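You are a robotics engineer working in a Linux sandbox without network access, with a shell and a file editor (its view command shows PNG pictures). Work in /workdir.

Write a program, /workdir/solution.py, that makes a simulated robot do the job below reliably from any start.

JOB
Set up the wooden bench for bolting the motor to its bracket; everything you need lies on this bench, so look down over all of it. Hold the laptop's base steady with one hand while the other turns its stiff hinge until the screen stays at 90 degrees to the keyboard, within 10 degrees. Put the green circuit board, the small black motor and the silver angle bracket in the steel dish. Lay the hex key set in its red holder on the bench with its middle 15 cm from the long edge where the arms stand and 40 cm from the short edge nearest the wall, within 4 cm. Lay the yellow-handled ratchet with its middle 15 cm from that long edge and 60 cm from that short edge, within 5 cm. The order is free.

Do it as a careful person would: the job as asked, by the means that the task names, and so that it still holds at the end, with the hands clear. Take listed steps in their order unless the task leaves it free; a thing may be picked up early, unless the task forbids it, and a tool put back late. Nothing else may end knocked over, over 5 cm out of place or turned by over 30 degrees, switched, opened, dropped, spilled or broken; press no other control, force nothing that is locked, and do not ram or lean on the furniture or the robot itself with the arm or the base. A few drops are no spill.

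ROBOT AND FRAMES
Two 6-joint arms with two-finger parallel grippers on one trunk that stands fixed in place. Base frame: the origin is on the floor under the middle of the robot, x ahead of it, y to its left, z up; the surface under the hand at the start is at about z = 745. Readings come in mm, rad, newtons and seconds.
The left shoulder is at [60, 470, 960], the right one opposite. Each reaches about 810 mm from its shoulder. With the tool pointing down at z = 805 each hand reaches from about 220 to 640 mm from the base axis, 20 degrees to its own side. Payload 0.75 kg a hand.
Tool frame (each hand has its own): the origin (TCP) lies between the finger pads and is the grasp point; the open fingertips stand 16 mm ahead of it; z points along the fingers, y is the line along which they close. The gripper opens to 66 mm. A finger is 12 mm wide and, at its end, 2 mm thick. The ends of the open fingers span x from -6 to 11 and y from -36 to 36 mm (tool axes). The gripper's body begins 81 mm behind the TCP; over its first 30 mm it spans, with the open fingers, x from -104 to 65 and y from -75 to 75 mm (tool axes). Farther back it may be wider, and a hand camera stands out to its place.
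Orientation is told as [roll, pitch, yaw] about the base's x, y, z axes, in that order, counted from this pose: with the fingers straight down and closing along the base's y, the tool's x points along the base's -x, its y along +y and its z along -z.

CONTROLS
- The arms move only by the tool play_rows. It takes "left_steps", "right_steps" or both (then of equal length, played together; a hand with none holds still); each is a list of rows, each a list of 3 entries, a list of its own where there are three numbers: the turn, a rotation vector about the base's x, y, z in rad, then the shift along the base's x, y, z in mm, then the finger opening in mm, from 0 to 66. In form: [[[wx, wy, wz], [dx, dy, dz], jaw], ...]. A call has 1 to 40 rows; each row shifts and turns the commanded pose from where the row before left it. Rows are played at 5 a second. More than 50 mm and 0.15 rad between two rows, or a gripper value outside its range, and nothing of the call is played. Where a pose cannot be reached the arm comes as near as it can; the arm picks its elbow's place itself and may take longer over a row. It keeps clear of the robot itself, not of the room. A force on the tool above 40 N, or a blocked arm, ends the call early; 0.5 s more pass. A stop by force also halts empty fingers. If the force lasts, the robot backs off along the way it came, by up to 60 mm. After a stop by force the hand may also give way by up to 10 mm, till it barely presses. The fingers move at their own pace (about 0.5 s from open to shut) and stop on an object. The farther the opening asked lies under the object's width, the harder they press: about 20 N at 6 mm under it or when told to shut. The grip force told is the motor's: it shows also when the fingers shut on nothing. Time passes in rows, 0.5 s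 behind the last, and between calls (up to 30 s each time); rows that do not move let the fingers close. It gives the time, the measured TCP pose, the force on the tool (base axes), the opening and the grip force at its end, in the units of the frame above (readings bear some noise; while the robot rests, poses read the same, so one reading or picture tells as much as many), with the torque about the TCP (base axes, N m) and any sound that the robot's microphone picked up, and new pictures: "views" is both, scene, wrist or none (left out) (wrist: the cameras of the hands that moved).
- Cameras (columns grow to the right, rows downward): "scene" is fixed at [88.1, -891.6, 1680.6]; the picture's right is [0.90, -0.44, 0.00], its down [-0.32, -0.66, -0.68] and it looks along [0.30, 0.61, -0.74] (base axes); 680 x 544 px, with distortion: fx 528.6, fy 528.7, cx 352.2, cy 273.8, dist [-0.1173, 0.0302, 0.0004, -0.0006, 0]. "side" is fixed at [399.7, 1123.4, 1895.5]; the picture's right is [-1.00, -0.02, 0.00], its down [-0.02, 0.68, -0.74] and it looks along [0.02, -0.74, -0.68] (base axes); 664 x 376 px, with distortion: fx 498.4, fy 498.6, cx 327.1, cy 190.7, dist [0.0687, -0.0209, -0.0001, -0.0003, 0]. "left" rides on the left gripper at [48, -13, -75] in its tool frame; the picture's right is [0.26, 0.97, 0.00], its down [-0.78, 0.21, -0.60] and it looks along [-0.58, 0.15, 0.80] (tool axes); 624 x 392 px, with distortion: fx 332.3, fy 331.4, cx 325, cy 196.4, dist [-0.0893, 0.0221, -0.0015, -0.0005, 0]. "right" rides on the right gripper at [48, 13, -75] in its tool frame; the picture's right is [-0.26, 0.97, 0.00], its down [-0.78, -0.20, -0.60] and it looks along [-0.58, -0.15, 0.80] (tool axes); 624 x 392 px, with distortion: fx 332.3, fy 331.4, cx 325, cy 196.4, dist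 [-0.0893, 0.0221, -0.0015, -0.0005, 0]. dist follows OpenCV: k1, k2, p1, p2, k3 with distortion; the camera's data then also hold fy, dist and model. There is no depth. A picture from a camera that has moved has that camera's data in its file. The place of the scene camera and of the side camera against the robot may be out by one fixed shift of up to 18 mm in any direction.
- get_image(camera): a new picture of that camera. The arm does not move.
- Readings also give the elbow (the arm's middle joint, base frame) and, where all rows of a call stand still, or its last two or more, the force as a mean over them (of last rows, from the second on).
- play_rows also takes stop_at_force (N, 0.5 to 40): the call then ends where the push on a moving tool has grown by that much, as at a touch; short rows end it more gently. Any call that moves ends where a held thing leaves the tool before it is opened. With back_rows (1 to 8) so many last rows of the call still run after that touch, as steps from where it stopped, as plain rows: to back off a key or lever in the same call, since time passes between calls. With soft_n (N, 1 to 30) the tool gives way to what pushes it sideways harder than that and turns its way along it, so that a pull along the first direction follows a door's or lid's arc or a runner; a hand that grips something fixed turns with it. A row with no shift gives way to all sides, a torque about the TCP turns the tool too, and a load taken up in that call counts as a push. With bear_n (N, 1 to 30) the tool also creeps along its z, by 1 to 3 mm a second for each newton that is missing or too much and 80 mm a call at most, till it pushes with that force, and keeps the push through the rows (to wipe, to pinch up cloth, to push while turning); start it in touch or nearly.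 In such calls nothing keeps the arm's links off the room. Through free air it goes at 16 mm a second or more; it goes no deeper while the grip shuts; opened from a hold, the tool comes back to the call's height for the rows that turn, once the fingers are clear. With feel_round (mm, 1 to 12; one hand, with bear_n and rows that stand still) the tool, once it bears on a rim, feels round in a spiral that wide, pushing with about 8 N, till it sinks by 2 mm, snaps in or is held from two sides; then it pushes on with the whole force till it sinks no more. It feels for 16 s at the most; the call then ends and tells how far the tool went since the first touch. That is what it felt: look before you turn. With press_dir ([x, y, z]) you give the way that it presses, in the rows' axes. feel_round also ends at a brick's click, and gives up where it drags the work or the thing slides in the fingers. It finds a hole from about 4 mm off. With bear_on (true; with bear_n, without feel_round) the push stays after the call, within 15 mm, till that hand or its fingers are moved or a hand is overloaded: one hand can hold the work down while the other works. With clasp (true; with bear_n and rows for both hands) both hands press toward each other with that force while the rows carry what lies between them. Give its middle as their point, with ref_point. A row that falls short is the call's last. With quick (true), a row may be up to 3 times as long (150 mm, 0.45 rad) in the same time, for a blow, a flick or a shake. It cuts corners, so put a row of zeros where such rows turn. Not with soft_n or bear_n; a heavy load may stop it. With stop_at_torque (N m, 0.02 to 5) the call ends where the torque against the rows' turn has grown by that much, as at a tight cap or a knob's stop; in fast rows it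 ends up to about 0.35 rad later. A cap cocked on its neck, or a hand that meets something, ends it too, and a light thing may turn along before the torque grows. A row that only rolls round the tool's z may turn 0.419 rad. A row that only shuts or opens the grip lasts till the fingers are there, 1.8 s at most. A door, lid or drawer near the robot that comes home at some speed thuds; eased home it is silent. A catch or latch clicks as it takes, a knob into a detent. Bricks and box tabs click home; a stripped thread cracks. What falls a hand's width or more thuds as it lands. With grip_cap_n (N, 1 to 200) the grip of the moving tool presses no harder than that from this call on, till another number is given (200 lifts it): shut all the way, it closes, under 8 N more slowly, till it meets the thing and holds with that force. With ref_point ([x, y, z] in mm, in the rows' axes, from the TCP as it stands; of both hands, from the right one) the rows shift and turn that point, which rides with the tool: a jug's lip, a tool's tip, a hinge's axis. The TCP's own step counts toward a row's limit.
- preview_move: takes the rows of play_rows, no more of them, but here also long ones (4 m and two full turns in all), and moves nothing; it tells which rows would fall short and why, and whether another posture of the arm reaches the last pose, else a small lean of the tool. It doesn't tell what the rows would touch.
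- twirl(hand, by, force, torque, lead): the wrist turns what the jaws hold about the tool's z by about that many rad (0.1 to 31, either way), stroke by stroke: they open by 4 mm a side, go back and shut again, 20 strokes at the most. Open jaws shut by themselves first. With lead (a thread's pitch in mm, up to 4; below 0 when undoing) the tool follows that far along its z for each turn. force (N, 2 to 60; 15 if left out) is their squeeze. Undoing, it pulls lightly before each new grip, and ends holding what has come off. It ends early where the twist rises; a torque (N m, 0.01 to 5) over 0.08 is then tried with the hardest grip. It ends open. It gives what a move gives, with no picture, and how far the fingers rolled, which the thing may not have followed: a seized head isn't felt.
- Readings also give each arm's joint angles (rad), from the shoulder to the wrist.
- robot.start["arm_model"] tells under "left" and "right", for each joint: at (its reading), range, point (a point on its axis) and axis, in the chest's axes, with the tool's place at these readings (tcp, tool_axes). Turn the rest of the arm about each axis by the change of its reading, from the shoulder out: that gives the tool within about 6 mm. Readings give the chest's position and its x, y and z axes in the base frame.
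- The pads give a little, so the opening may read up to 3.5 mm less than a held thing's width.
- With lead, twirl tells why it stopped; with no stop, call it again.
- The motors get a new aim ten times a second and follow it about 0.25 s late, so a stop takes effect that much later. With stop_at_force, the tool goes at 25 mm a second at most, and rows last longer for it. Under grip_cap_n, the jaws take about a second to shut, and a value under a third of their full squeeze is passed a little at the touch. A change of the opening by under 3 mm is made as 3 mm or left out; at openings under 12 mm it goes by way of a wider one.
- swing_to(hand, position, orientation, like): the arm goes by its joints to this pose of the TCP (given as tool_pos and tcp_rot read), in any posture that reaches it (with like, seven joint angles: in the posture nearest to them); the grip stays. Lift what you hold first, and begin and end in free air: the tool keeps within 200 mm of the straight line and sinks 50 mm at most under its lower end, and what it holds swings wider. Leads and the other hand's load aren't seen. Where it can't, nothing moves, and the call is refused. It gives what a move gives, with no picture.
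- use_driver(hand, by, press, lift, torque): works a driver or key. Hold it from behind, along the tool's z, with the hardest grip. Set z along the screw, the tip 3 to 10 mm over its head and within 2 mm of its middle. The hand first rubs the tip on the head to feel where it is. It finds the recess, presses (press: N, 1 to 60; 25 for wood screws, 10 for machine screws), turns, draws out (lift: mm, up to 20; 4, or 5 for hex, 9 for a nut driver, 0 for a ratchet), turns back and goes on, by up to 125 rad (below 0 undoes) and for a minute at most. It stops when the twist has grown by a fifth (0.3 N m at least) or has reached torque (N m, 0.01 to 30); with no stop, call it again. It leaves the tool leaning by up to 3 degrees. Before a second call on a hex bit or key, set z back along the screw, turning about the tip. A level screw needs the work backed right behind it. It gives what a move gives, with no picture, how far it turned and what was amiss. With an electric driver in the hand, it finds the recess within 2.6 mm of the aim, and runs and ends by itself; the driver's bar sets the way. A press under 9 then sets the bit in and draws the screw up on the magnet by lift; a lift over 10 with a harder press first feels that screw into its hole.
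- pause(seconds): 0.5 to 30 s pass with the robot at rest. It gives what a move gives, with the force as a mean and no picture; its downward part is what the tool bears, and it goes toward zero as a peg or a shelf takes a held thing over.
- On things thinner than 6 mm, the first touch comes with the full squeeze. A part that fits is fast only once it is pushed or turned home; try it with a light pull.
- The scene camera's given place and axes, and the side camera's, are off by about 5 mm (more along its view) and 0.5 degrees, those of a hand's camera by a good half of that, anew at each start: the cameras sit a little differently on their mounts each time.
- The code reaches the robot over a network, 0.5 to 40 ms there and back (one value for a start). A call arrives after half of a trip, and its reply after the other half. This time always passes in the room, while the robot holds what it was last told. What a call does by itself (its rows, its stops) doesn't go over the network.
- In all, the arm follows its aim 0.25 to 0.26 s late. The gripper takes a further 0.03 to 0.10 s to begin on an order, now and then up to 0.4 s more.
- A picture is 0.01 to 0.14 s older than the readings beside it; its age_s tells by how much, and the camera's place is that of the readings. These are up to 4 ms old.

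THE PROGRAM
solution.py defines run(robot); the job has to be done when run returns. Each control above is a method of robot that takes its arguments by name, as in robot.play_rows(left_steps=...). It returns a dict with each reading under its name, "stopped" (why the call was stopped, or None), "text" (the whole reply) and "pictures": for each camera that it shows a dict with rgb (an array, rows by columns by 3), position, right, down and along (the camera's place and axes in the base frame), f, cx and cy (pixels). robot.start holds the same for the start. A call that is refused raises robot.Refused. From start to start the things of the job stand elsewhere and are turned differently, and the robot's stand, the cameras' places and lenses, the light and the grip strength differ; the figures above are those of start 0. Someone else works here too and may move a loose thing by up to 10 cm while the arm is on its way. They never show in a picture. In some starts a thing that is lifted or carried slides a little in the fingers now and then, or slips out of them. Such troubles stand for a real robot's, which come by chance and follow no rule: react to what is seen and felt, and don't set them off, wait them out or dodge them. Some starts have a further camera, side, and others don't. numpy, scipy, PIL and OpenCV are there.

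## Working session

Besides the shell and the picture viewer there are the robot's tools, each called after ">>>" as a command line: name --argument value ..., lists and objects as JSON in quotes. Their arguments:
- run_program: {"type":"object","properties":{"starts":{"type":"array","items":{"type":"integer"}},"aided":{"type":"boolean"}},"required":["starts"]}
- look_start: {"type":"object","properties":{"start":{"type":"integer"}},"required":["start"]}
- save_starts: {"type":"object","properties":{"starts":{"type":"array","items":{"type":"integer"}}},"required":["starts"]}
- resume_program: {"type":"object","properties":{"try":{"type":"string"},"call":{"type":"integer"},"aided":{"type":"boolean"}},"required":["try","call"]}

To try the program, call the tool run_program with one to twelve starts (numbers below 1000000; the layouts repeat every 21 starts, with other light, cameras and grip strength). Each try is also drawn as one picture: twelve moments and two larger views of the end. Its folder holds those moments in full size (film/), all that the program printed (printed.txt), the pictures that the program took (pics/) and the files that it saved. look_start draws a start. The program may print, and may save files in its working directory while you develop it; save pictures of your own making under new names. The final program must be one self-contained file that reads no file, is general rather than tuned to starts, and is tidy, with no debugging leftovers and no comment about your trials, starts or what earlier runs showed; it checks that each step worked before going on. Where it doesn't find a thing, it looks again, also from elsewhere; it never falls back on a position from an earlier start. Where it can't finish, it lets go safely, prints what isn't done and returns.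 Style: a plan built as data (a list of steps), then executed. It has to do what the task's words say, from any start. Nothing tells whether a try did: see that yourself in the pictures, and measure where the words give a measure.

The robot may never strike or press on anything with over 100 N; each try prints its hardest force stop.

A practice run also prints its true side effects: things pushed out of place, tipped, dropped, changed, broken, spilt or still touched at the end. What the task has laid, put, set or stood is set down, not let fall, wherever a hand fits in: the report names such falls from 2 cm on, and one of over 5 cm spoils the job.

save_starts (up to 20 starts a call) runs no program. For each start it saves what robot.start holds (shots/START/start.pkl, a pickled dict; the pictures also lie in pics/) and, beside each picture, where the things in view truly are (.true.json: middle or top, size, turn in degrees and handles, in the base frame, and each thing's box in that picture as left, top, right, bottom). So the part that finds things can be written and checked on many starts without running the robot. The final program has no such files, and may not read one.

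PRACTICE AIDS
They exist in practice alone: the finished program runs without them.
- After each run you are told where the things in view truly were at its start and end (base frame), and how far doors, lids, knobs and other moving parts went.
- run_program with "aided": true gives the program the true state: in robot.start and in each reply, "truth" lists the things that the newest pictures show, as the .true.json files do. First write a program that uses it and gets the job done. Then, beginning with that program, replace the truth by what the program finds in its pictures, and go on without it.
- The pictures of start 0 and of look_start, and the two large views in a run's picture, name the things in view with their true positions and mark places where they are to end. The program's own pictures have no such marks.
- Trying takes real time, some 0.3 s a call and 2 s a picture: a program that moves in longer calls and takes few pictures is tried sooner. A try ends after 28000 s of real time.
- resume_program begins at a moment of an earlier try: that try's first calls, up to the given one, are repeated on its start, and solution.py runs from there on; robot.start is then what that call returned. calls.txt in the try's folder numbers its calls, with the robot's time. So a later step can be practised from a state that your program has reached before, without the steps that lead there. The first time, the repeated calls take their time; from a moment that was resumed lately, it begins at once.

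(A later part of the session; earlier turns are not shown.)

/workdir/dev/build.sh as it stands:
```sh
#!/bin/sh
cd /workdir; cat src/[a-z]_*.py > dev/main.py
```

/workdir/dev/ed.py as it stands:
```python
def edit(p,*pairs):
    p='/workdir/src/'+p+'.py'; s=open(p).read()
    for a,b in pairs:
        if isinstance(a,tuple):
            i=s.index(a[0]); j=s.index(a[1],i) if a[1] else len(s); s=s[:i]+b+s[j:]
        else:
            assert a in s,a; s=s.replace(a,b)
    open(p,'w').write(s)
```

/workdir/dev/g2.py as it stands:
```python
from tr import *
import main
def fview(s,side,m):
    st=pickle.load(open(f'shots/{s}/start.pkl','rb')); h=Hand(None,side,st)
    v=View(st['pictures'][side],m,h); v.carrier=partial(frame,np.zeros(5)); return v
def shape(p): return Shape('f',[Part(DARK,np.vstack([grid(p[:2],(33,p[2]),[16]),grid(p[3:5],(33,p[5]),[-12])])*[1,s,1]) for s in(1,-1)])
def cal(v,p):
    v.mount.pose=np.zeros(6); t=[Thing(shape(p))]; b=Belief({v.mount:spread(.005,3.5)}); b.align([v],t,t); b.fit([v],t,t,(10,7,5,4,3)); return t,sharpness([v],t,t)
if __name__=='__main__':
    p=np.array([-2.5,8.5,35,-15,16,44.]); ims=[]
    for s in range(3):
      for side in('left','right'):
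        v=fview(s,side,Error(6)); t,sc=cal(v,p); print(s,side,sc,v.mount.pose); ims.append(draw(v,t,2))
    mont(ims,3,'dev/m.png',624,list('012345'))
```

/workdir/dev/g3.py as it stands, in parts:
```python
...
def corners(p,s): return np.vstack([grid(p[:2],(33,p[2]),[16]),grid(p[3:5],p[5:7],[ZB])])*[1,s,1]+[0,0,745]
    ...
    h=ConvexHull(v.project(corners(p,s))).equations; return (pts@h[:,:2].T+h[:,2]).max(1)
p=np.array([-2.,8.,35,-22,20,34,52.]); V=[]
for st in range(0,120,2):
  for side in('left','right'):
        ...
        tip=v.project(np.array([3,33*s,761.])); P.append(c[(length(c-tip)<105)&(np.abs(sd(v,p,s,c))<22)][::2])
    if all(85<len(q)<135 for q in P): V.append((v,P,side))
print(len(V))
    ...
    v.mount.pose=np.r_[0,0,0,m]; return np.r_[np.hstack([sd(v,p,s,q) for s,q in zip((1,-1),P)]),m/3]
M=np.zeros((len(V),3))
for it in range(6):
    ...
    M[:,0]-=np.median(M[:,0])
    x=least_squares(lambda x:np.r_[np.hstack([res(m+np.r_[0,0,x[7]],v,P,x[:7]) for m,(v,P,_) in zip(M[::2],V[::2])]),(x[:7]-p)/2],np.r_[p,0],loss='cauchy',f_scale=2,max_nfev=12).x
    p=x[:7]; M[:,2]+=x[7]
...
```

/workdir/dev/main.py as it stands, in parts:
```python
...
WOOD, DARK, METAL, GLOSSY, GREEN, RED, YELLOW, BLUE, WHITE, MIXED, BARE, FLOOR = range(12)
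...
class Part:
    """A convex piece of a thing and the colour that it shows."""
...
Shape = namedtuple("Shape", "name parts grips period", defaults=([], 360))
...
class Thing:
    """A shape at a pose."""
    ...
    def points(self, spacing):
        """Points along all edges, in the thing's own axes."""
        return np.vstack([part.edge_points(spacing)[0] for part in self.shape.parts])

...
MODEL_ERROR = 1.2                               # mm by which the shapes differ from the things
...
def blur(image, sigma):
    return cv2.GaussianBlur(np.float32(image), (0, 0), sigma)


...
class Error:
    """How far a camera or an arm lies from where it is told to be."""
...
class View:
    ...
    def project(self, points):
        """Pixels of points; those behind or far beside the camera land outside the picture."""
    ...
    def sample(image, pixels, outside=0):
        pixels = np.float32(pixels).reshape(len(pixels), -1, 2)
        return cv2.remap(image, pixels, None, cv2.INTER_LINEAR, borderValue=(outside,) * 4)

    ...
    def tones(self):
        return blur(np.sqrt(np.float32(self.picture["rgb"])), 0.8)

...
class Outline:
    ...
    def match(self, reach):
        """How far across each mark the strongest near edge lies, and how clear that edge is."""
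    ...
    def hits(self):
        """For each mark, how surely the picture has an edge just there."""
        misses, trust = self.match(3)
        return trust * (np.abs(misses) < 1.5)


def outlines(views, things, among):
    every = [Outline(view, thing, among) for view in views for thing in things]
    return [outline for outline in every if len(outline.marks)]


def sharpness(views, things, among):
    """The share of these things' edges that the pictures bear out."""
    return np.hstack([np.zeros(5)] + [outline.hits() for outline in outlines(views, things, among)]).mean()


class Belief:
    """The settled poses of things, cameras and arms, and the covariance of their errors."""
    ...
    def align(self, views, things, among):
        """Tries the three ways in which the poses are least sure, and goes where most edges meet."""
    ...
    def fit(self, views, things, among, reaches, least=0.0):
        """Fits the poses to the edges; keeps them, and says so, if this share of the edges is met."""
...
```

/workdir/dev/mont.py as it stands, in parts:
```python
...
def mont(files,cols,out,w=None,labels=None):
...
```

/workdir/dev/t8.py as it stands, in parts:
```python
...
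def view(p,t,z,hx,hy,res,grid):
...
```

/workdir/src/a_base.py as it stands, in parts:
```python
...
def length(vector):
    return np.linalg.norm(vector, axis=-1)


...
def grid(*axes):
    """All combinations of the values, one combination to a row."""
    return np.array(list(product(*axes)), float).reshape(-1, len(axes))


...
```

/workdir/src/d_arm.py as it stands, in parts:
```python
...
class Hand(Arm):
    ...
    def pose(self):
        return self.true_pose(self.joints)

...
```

```bash
cd /workdir; export OMP_NUM_THREADS=1 OPENBLAS_NUM_THREADS=1; python - <<'E'
s=open('dev/g3.py').read()
s=s.replace("85<len(q)<135","70<len(q)<170").replace("range(0,120,2)","range(0,120)").replace("ZB=-30","ZB=-22").replace("p=np.array([-2.,8.,35,-22,20,34,52.])","p=np.array([-1.,9.,34,-16,14,36,52.])").replace("<105","<85").replace("70<len(q)<170","60<len(q)<125")
s=s.replace("(x[:7]-p)/2]","(x[:7]-P0)*[1,1,30,1,1,1,8]]").replace("M=np.zeros((len(V),3))","M=np.zeros((len(V),3)); P0=p.copy()")
s+='''
ims=[]
for i in range(0,len(V),len(V)//6)[:6]:
    v,P,_=V[i]; v.mount.pose=np.r_[0,0,0,M[i]]; im=cv2.resize(v.picture['rgb'][:,:,::-1],None,fx=2,fy=2)
    for s,q in zip((1,-1),P):
        cv2.polylines(im,[cv2.convexHull(np.int32(v.project(corners(p,s))*2+1))],True,(255,0,255),1)
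        for u in q: im[int(u[1]*2+1),int(u[0]*2+1)]=(0,255,0)
    ims.append(im[120:570,260:1060])
mont(ims,2,'dev/m.png',800,list('012345'))
'''
open('dev/g3.py','w').write(s)
E
timeout 570 python dev/g3.py
```

```text
109
[ -1.   9.  34. -16.  14.  36.  52.] L [-0.38 -0.21 -3.67] [2.15 1.76 4.34] R [ 1.    1.37 -5.7 ] [2.07 1.86 3.97] 1.7649130457029933
[ -1.66   8.82  32.79 -15.01  11.2   36.45  67.2 ] L [-0.18 -0.27 -2.57] [2.26 1.79 4.42] R [ 0.98  1.23 -3.7 ] [2.16 1.92 4.39] 0.9072203004566077
[ -1.74   8.72  32.8  -14.99  10.99  36.45  69.44] L [-0.2  -0.11 -1.8 ] [2.28 1.79 4.39] R [ 0.8   1.03 -2.48] [2.18 2.01 5.09] 0.7228797605362303
[ -1.91   8.57  32.84 -14.89  11.58  36.33  67.14] L [-0.36 -0.1  -1.69] [2.29 1.79 4.41] R [ 0.69  0.87 -1.72] [2.11 2.05 5.27] 0.6100154874151542
[ -1.86   8.63  32.85 -14.73  12.56  36.26  63.63] L [-0.32 -0.04 -1.7 ] [2.29 1.79 4.4 ] R [ 0.75  0.8  -1.65] [2.09 2.06 5.36] 0.5953751457517953
[ -1.82   8.66  32.83 -14.68  13.15  36.24  61.53] L [-0.31  0.04 -1.66] [2.28 1.79 4.39] R [ 0.78  0.99 -1.54] [2.1  2.06 5.47] 0.5861578971687038
[np.float64(-1.8), np.float64(8.7), np.float64(32.8), np.float64(-14.7), np.float64(13.5), np.float64(36.2), np.float64(60.5)]
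```

View /workdir/dev/m.png

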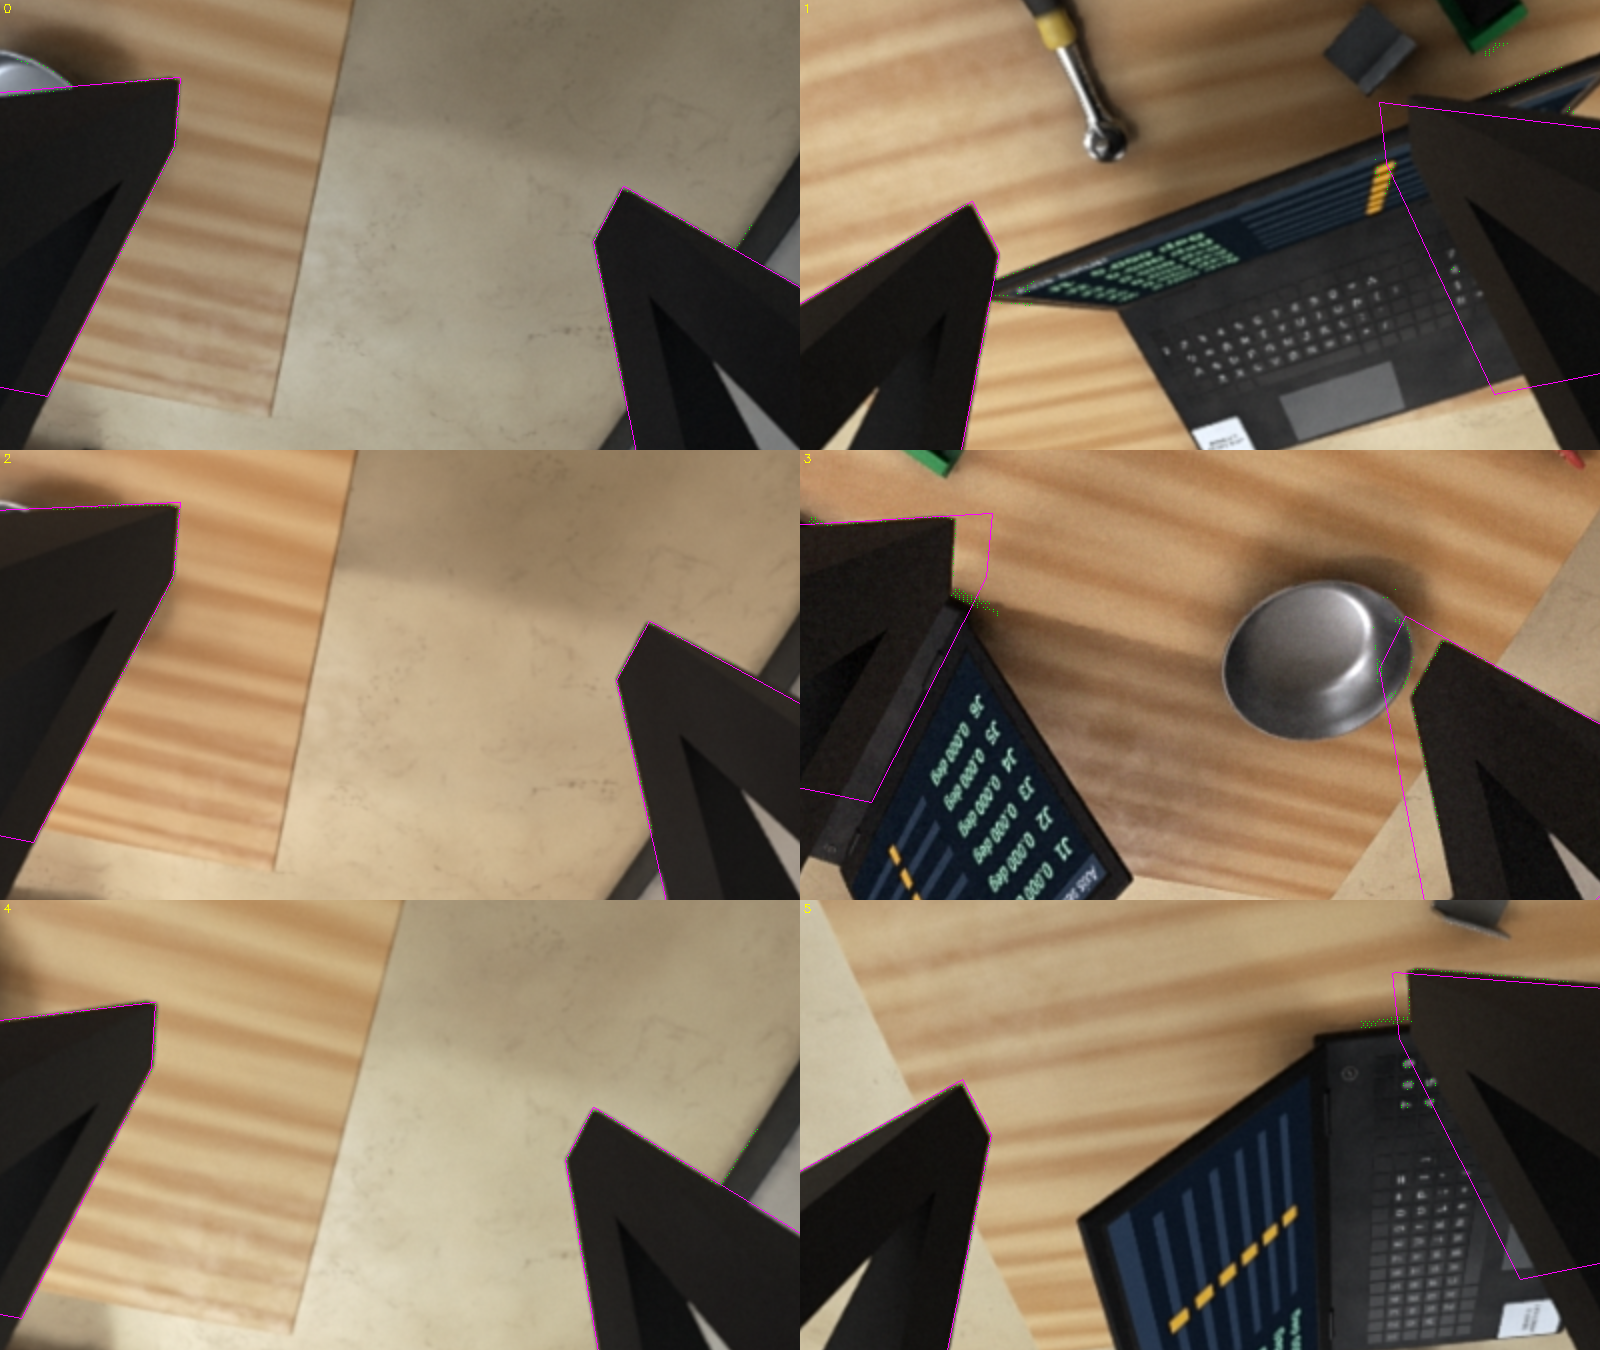

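```bash
cd /workdir; export OMP_NUM_THREADS=1 OPENBLAS_NUM_THREADS=1; cat > /tmp/e.py <<'E'
import sys; sys.path.insert(0,'/workdir/dev')
from ed import edit
edit('b_shapes',(("# The ends of the open","\n\ndef frame"),'''# The ends of the open fingers as the hand's own camera sees them, in tool axes.
FINGER_ENDS = Shape("fingers", [
    Part(DARK, np.array([(-14.7, 60.5, -22), (-1.8, 33, 16), (8.7, 33, 16), (13.5, 36.2, -22)]) * [1, side, 1])
    for side in (1, -1)])
'''))
edit('c_view',
("""        blurred = 1 + (MODEL_ERROR * view.picture["f"] / length(points[free] - eye)) ** 2
        self.weights = 1 / blurred / max(1, free.sum() / 12)     # neighbouring marks err alike
""","""        self.blur = MODEL_ERROR * view.picture["f"] / length(points[free] - eye)
        self.weights = 1 / (1 + self.blur ** 2) / max(1, free.sum() / 12)     # neighbouring marks err alike
"""),
("np.hstack([outline.match(reach) for outline in seen])","np.hstack([outline.match(np.hypot(reach, outline.blur.mean())) for outline in seen])\n            stray = np.hypot(reach / 4, np.hstack([outline.blur for outline in seen]) / 2)"),
("/ (reach / 4)) ** 2)","/ stray) ** 2)"))
E
python /tmp/e.py; sh dev/build.sh; cat > dev/g4.py <<'E'
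from g2 import *
np.set_printoptions(precision=2)
R=[]
for s in range(0,120,2):
  for side in('left','right'):
    v=fview(s,side,Error(6)); t=[Thing(FINGER_ENDS)]; b=Belief({v.mount:np.r_[.005,.005,.005,2.5,2.5,4]}); b.align([v],t,t); b.fit([v],t,t,(8,5,4,3))
    o=outlines([v],t,t)[0]; h=o.hits(); R.append([side=='left',sharpness([v],t,t),min(h[o.marks[:,1]>0].mean(),h[o.marks[:,1]<0].mean()),*v.mount.pose[3:],*np.sqrt(np.diag(b.covariance))[3:]])
R=np.array(R)
for lo,hi in((0,.2),(.2,.3),(.3,.35),(.35,.4),(.4,.45),(.45,1)):
    k=(R[:,1]>lo)&(R[:,1]<=hi); print(lo,k.sum(),k.any() and (R[k].mean(0),R[k,3:6].std(0)))
for l in(0,1): k=(R[:,0]==l)&(R[:,1]>.33); print(l,k.sum(),R[k,3:6].mean(0),R[k,3:6].std(0))
E
time python dev/g4.py
```

```text
0 115 (array([ 0.52,  0.13,  0.09, -0.16,  0.26, -0.  ,  1.15,  1.2 ,  2.93]), array([0.86, 0.92, 0.66]))
0.2 5 (array([ 0.  ,  0.22,  0.16, -0.45,  0.2 , -0.42,  1.  ,  1.09,  2.77]), array([0.37, 0.5 , 0.56]))
0.3 0 False
0.35 0 False
0.4 0 False
0.45 0 False
0 0 [nan nan nan] [nan nan nan]
1 0 [nan nan nan] [nan nan nan]/workdir/dev/g4.py:11: RuntimeWarning: Mean of empty slice.
  for l in(0,1): k=(R[:,0]==l)&(R[:,1]>.33); print(l,k.sum(),R[k,3:6].mean(0),R[k,3:6].std(0))
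numpy/_core/_methods.py:136: RuntimeWarning: invalid value encountered in divide
  ret = um.true_divide(
numpy/_core/_methods.py:222: RuntimeWarning: Degrees of freedom <= 0 for slice
  ret = _var(a, axis=axis, dtype=dtype, out=out, ddof=ddof,
numpy/_core/_methods.py:180: RuntimeWarning: invalid value encountered in divide
  arrmean = um.true_divide(arrmean, div, out=arrmean,
numpy/_core/_methods.py:211: RuntimeWarning: invalid value encountered in divide
  ret = um.true_divide(

real	0m3.925s
user	0m3.644s
sys	0m0.280s
```

```bash
cd /workdir; export OMP_NUM_THREADS=1 OPENBLAS_NUM_THREADS=1; cat > /tmp/e.py <<'E'
import sys; sys.path.insert(0,'/workdir/dev')
from ed import edit
edit('b_shapes',(("# The ends of the open","\n\ndef frame"),''))
edit('c_view',("def plan_points(",'''def finger_contrast(view):
    """For each of the MOUNT_SHIFTS, how clearly the open fingers stand out where they should."""
    origin, axes = view.carrier()
    marks = np.vstack([np.linspace(a, b, 10) for a, b in zip(FINGER_OUTLINE, FINGER_OUTLINE[1:])])
    marks = np.vstack([marks, marks * [1, -1, 1, 1, -1, 1]])
    moved = marks[:, :3] - (MOUNT_SHIFTS - view.mount.pose[3:])[:, None]
    inside, outside = (view.sample(view.tones.mean(2), view.project(origin + (moved + depth * marks[:, 3:]) @ axes.T))
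                       for depth in (0.5, -0.5))
    return (outside - inside).clip(0, 3).mean(1)


def plan_points('''),
("GLARE = 5.4","""# The outline of an open finger's end as the hand's camera sees it: corners, and the way inward.
FINGER_OUTLINE = np.array([(-14.7, 60.5, -22, 1, 0, 0), (-1.8, 33, 16, 1, 1, 0),
                           (8.7, 33, 16, -1, 1, 0), (13.5, 36.2, -22, -1, 0, 0)])
MOUNT_SHIFTS = grid(np.linspace(-7, 7, 25), np.linspace(-7, 7, 25), np.linspace(-11, 11, 21))
GLARE = 5.4"""))
E
python /tmp/e.py; sh dev/build.sh; cat > dev/g4.py <<'E'
from g2 import *
np.set_printoptions(precision=2)
R=[]
for s in range(0,120):
  for side in('left','right'):
    v=fview(s,side,Error(6)); c=finger_contrast(v); R.append([side=='left',c.max(),*MOUNT_SHIFTS[c.argmax()]])
R=np.array(R)
for lo,hi in((0,1),(1,1.5),(1.5,2),(2,2.5),(2.5,2.8),(2.8,3)):
    k=(R[:,1]>lo)&(R[:,1]<=hi); print(lo,k.sum(),k.any() and (R[k].mean(0),R[k,2:].std(0),np.abs(R[k,2:]).max(0)))
for l in(0,1): k=(R[:,0]==l)&(R[:,1]>1.8); print(l,k.sum(),R[k,2:].mean(0),R[k,2:].std(0))
print(R[2:12]); print(R[8:10])
E
time python dev/g4.py
```

```text
0 73 (array([ 0.4 ,  0.91,  0.66,  1.15, -2.8 ]), array([4.26, 4.23, 6.44]), array([ 7.,  7., 11.]))
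1 167 (array([ 0.54,  1.23,  0.11,  0.36, -1.13]), array([3.09, 2.63, 4.28]), array([ 7.,  7., 11.]))
1.5 0 False
2 0 False
2.5 0 False
2.8 0 False
0 0 [nan nan nan] [nan nan nan]
1 0 [nan nan nan] [nan nan nan]
[[  1.     1.14   1.75   2.33   0.  ]
 [  0.     0.95   4.08   5.25 -11.  ]
 [  1.     1.31  -1.75  -3.5    3.3 ]
 [  0.     1.24  -5.83   1.75   6.6 ]
 [  1.     1.29  -3.5    0.58   5.5 ]
 [  0.     1.24   5.25   1.17   0.  ]
 [  1.     1.41  -2.92   1.75   1.1 ]
 [  0.     1.33  -0.58   0.58   2.2 ]
 [  1.     0.92   4.08  -2.92  -9.9 ]
 [  0.     0.98   1.75   4.08  -7.7 ]]
[[ 1.    1.41 -2.92  1.75  1.1 ]
 [ 0.    1.33 -0.58  0.58  2.2 ]]/workdir/dev/g4.py:10: RuntimeWarning: Mean of empty slice.
  for l in(0,1): k=(R[:,0]==l)&(R[:,1]>1.8); print(l,k.sum(),R[k,2:].mean(0),R[k,2:].std(0))
numpy/_core/_methods.py:136: RuntimeWarning: invalid value encountered in divide
  ret = um.true_divide(
numpy/_core/_methods.py:222: RuntimeWarning: Degrees of freedom <= 0 for slice
  ret = _var(a, axis=axis, dtype=dtype, out=out, ddof=ddof,
numpy/_core/_methods.py:180: RuntimeWarning: invalid value encountered in divide
  arrmean = um.true_divide(arrmean, div, out=arrmean,
numpy/_core/_methods.py:211: RuntimeWarning: invalid value encountered in divide
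  ret = um.true_divide(

real	1m3.721s
user	0m53.153s
sys	0m10.482s
```

```bash
cd /workdir; export OMP_NUM_THREADS=1 OPENBLAS_NUM_THREADS=1; sed -i 's/(8.7, 33, 16, -1, 1, 0), (13.5, 36.2, -22, -1, 0, 0)/(8.7, 33, 16, 0, 1, 0), (13.5, 36.2, -22, 0, 1, 0)/' src/c_view.py; sh dev/build.sh; cat > /tmp/a.py <<'E'
import sys; sys.path.insert(0,'/workdir/dev')
from g2 import *
ims=[]
for s,side in((0,'left'),(2,'left'),(2,'right'),(4,'left')):
    v=fview(s,side,Error(6)); c=finger_contrast(v); v.mount.pose[3:]=MOUNT_SHIFTS[c.argmax()]; print(c.max(),v.mount.pose)
    im=cv2.resize(v.picture['rgb'][:,:,::-1],None,fx=2,fy=2)
    marks = np.vstack([np.linspace(a, b, 10) for a, b in zip(FINGER_OUTLINE, FINGER_OUTLINE[1:])]); marks = np.vstack([marks, marks * [1, -1, 1, 1, -1, 1]])
    for d,col in((.5,(0,255,0)),(-.5,(255,0,255))):
        for u in v.project(marks[:,:3]+d*marks[:,3:]+[0,0,745]): cv2.circle(im,tuple(np.int32(u*2+1)),1,col,-1)
    ims.append(im[120:620,200:1100])
mont(ims,2,'dev/m.png',900,list('0123'))
E
python /tmp/a.py
```

```text
1.2527671 [ 0.   0.   0.  -0.6 -1.2  2.2]
1.2682542 [ 0.   0.   0.  -1.2 -3.5  3.3]
1.1915169 [ 0.   0.   0.  -4.1  1.8  6.6]
1.3570107 [ 0.   0.   0.  -2.3  1.8  1.1]
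```

View /workdir/dev/m.png

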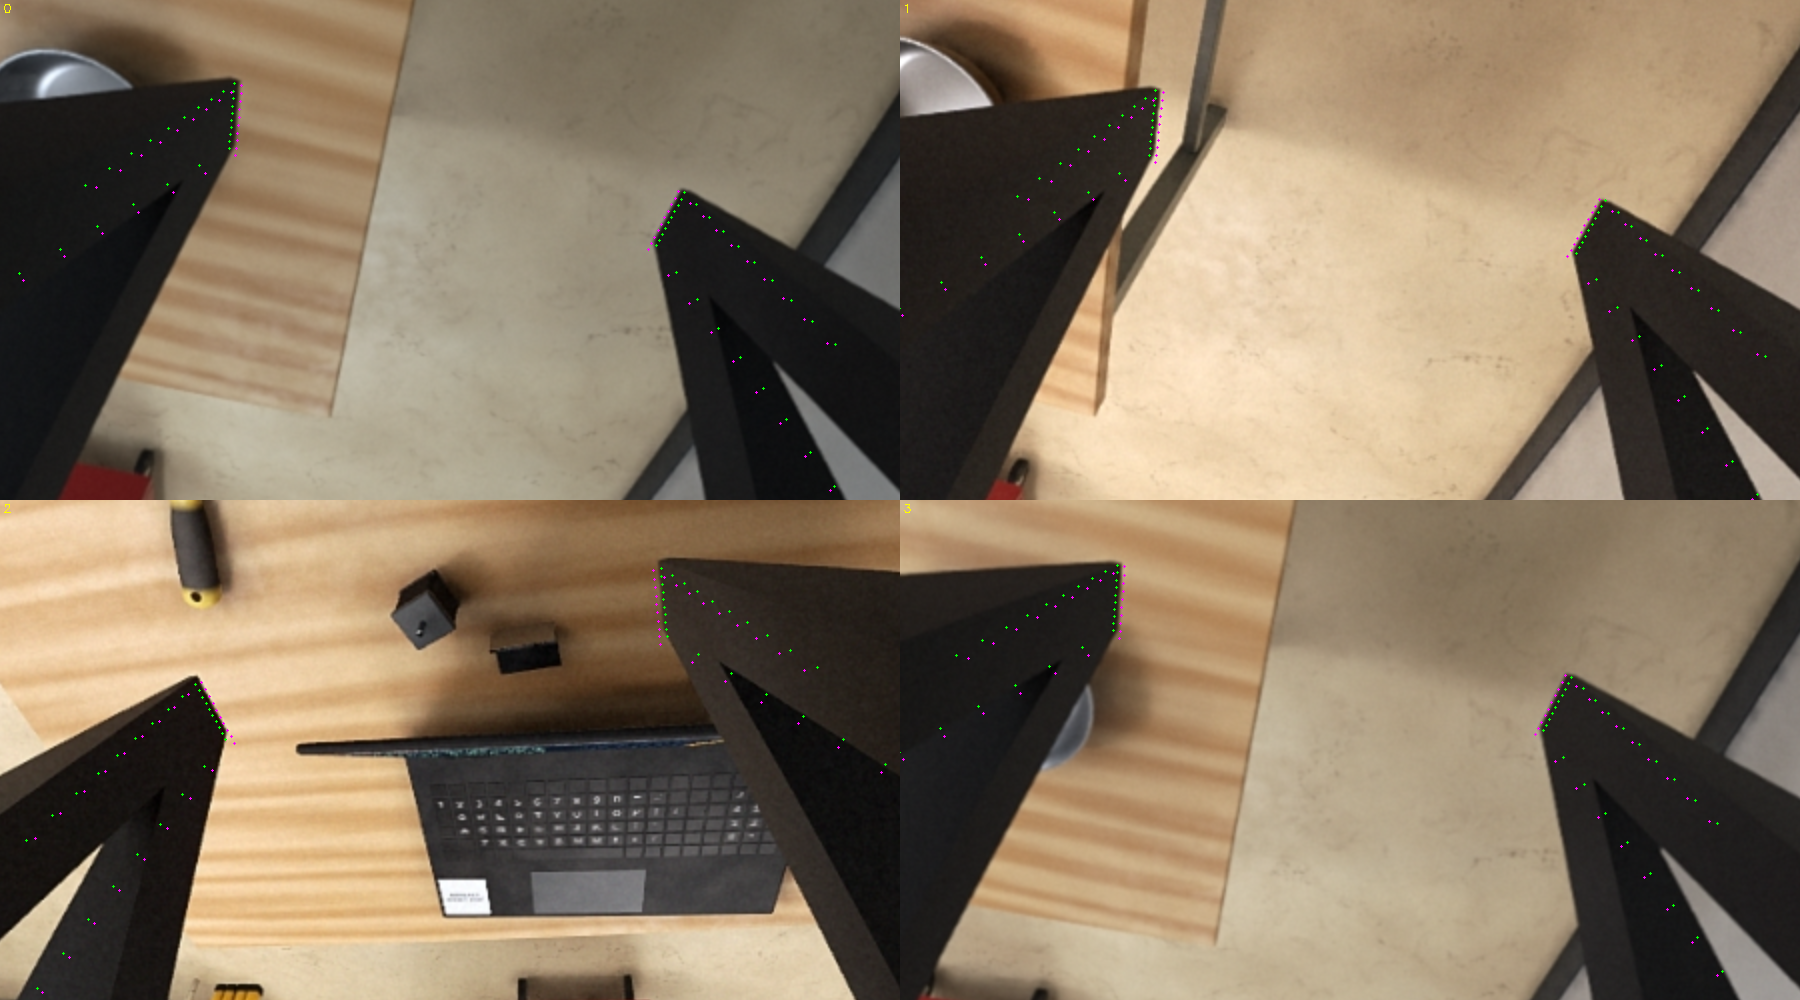

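```bash
cd /workdir; export OMP_NUM_THREADS=1 OPENBLAS_NUM_THREADS=1; cat > /tmp/e.py <<'E'
import sys; sys.path.insert(0,'/workdir/dev')
from ed import edit
edit('c_view',(("FINGER_OUTLINE = np","MOUNT_SHIFTS = "),'''FINGER_OUTLINE = np.array([(13.5, 60.5, -22, -1, 0, 0), (8.7, 33, 16, -1, 1, 0),
                           (-1.8, 33, 16, 0, 1, 0), (-14.7, 36.2, -22, 0, 1, 0)])
'''))
E
python /tmp/e.py; sh dev/build.sh; python dev/g4.py 2>&1 | grep -v -i warn
```

```text
0 0 False
1 3 (array([ 1.  ,  1.43, -0.78, -0.78,  1.1 ]), array([2.62, 0.99, 0.  ]), array([2.92, 1.75, 1.1 ]))
1.5 72 (array([ 0.25,  1.86,  0.07, -0.39,  1.38]), array([2.7 , 2.48, 4.22]), array([ 7.  ,  6.42, 11.  ]))
2 82 (array([ 0.41,  2.25,  0.11,  0.04, -0.13]), array([2.42, 1.76, 3.27]), array([5.83, 4.08, 9.9 ]))
2.5 58 (array([ 0.84,  2.69, -0.41, -0.02, -0.34]), array([2.41, 2.16, 3.09]), array([7.  , 5.25, 8.8 ]))
2.8 25 (array([ 0.64,  2.85, -0.65,  0.51, -0.48]), array([2.68, 1.98, 3.17]), array([5.83, 3.5 , 6.6 ]))
0 113 [-0.18 -0.29  1.74] [2.32 2.27 3.54]
1 110 [-0.08  0.26 -1.28] [2.63 1.98 3.06]
[[ 1.    2.39  1.75  2.33  0.  ]
 [ 0.    1.95  2.33  1.17 -1.1 ]
 [ 1.    2.74 -1.17 -3.5   2.2 ]
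 [ 0.    2.38 -5.83  1.75  6.6 ]
 [ 1.    2.81 -4.08  1.17  5.5 ]
 [ 0.    2.39  4.08  1.17  0.  ]
 [ 1.    2.85 -2.92  1.75  1.1 ]
 [ 0.    2.61  0.58  0.58  1.1 ]
 [ 1.    2.11 -0.58  1.17 -1.1 ]
 [ 0.    2.06  0.    2.33 -3.3 ]]
[[ 1.    2.85 -2.92  1.75  1.1 ]
 [ 0.    2.61  0.58  0.58  1.1 ]]
```

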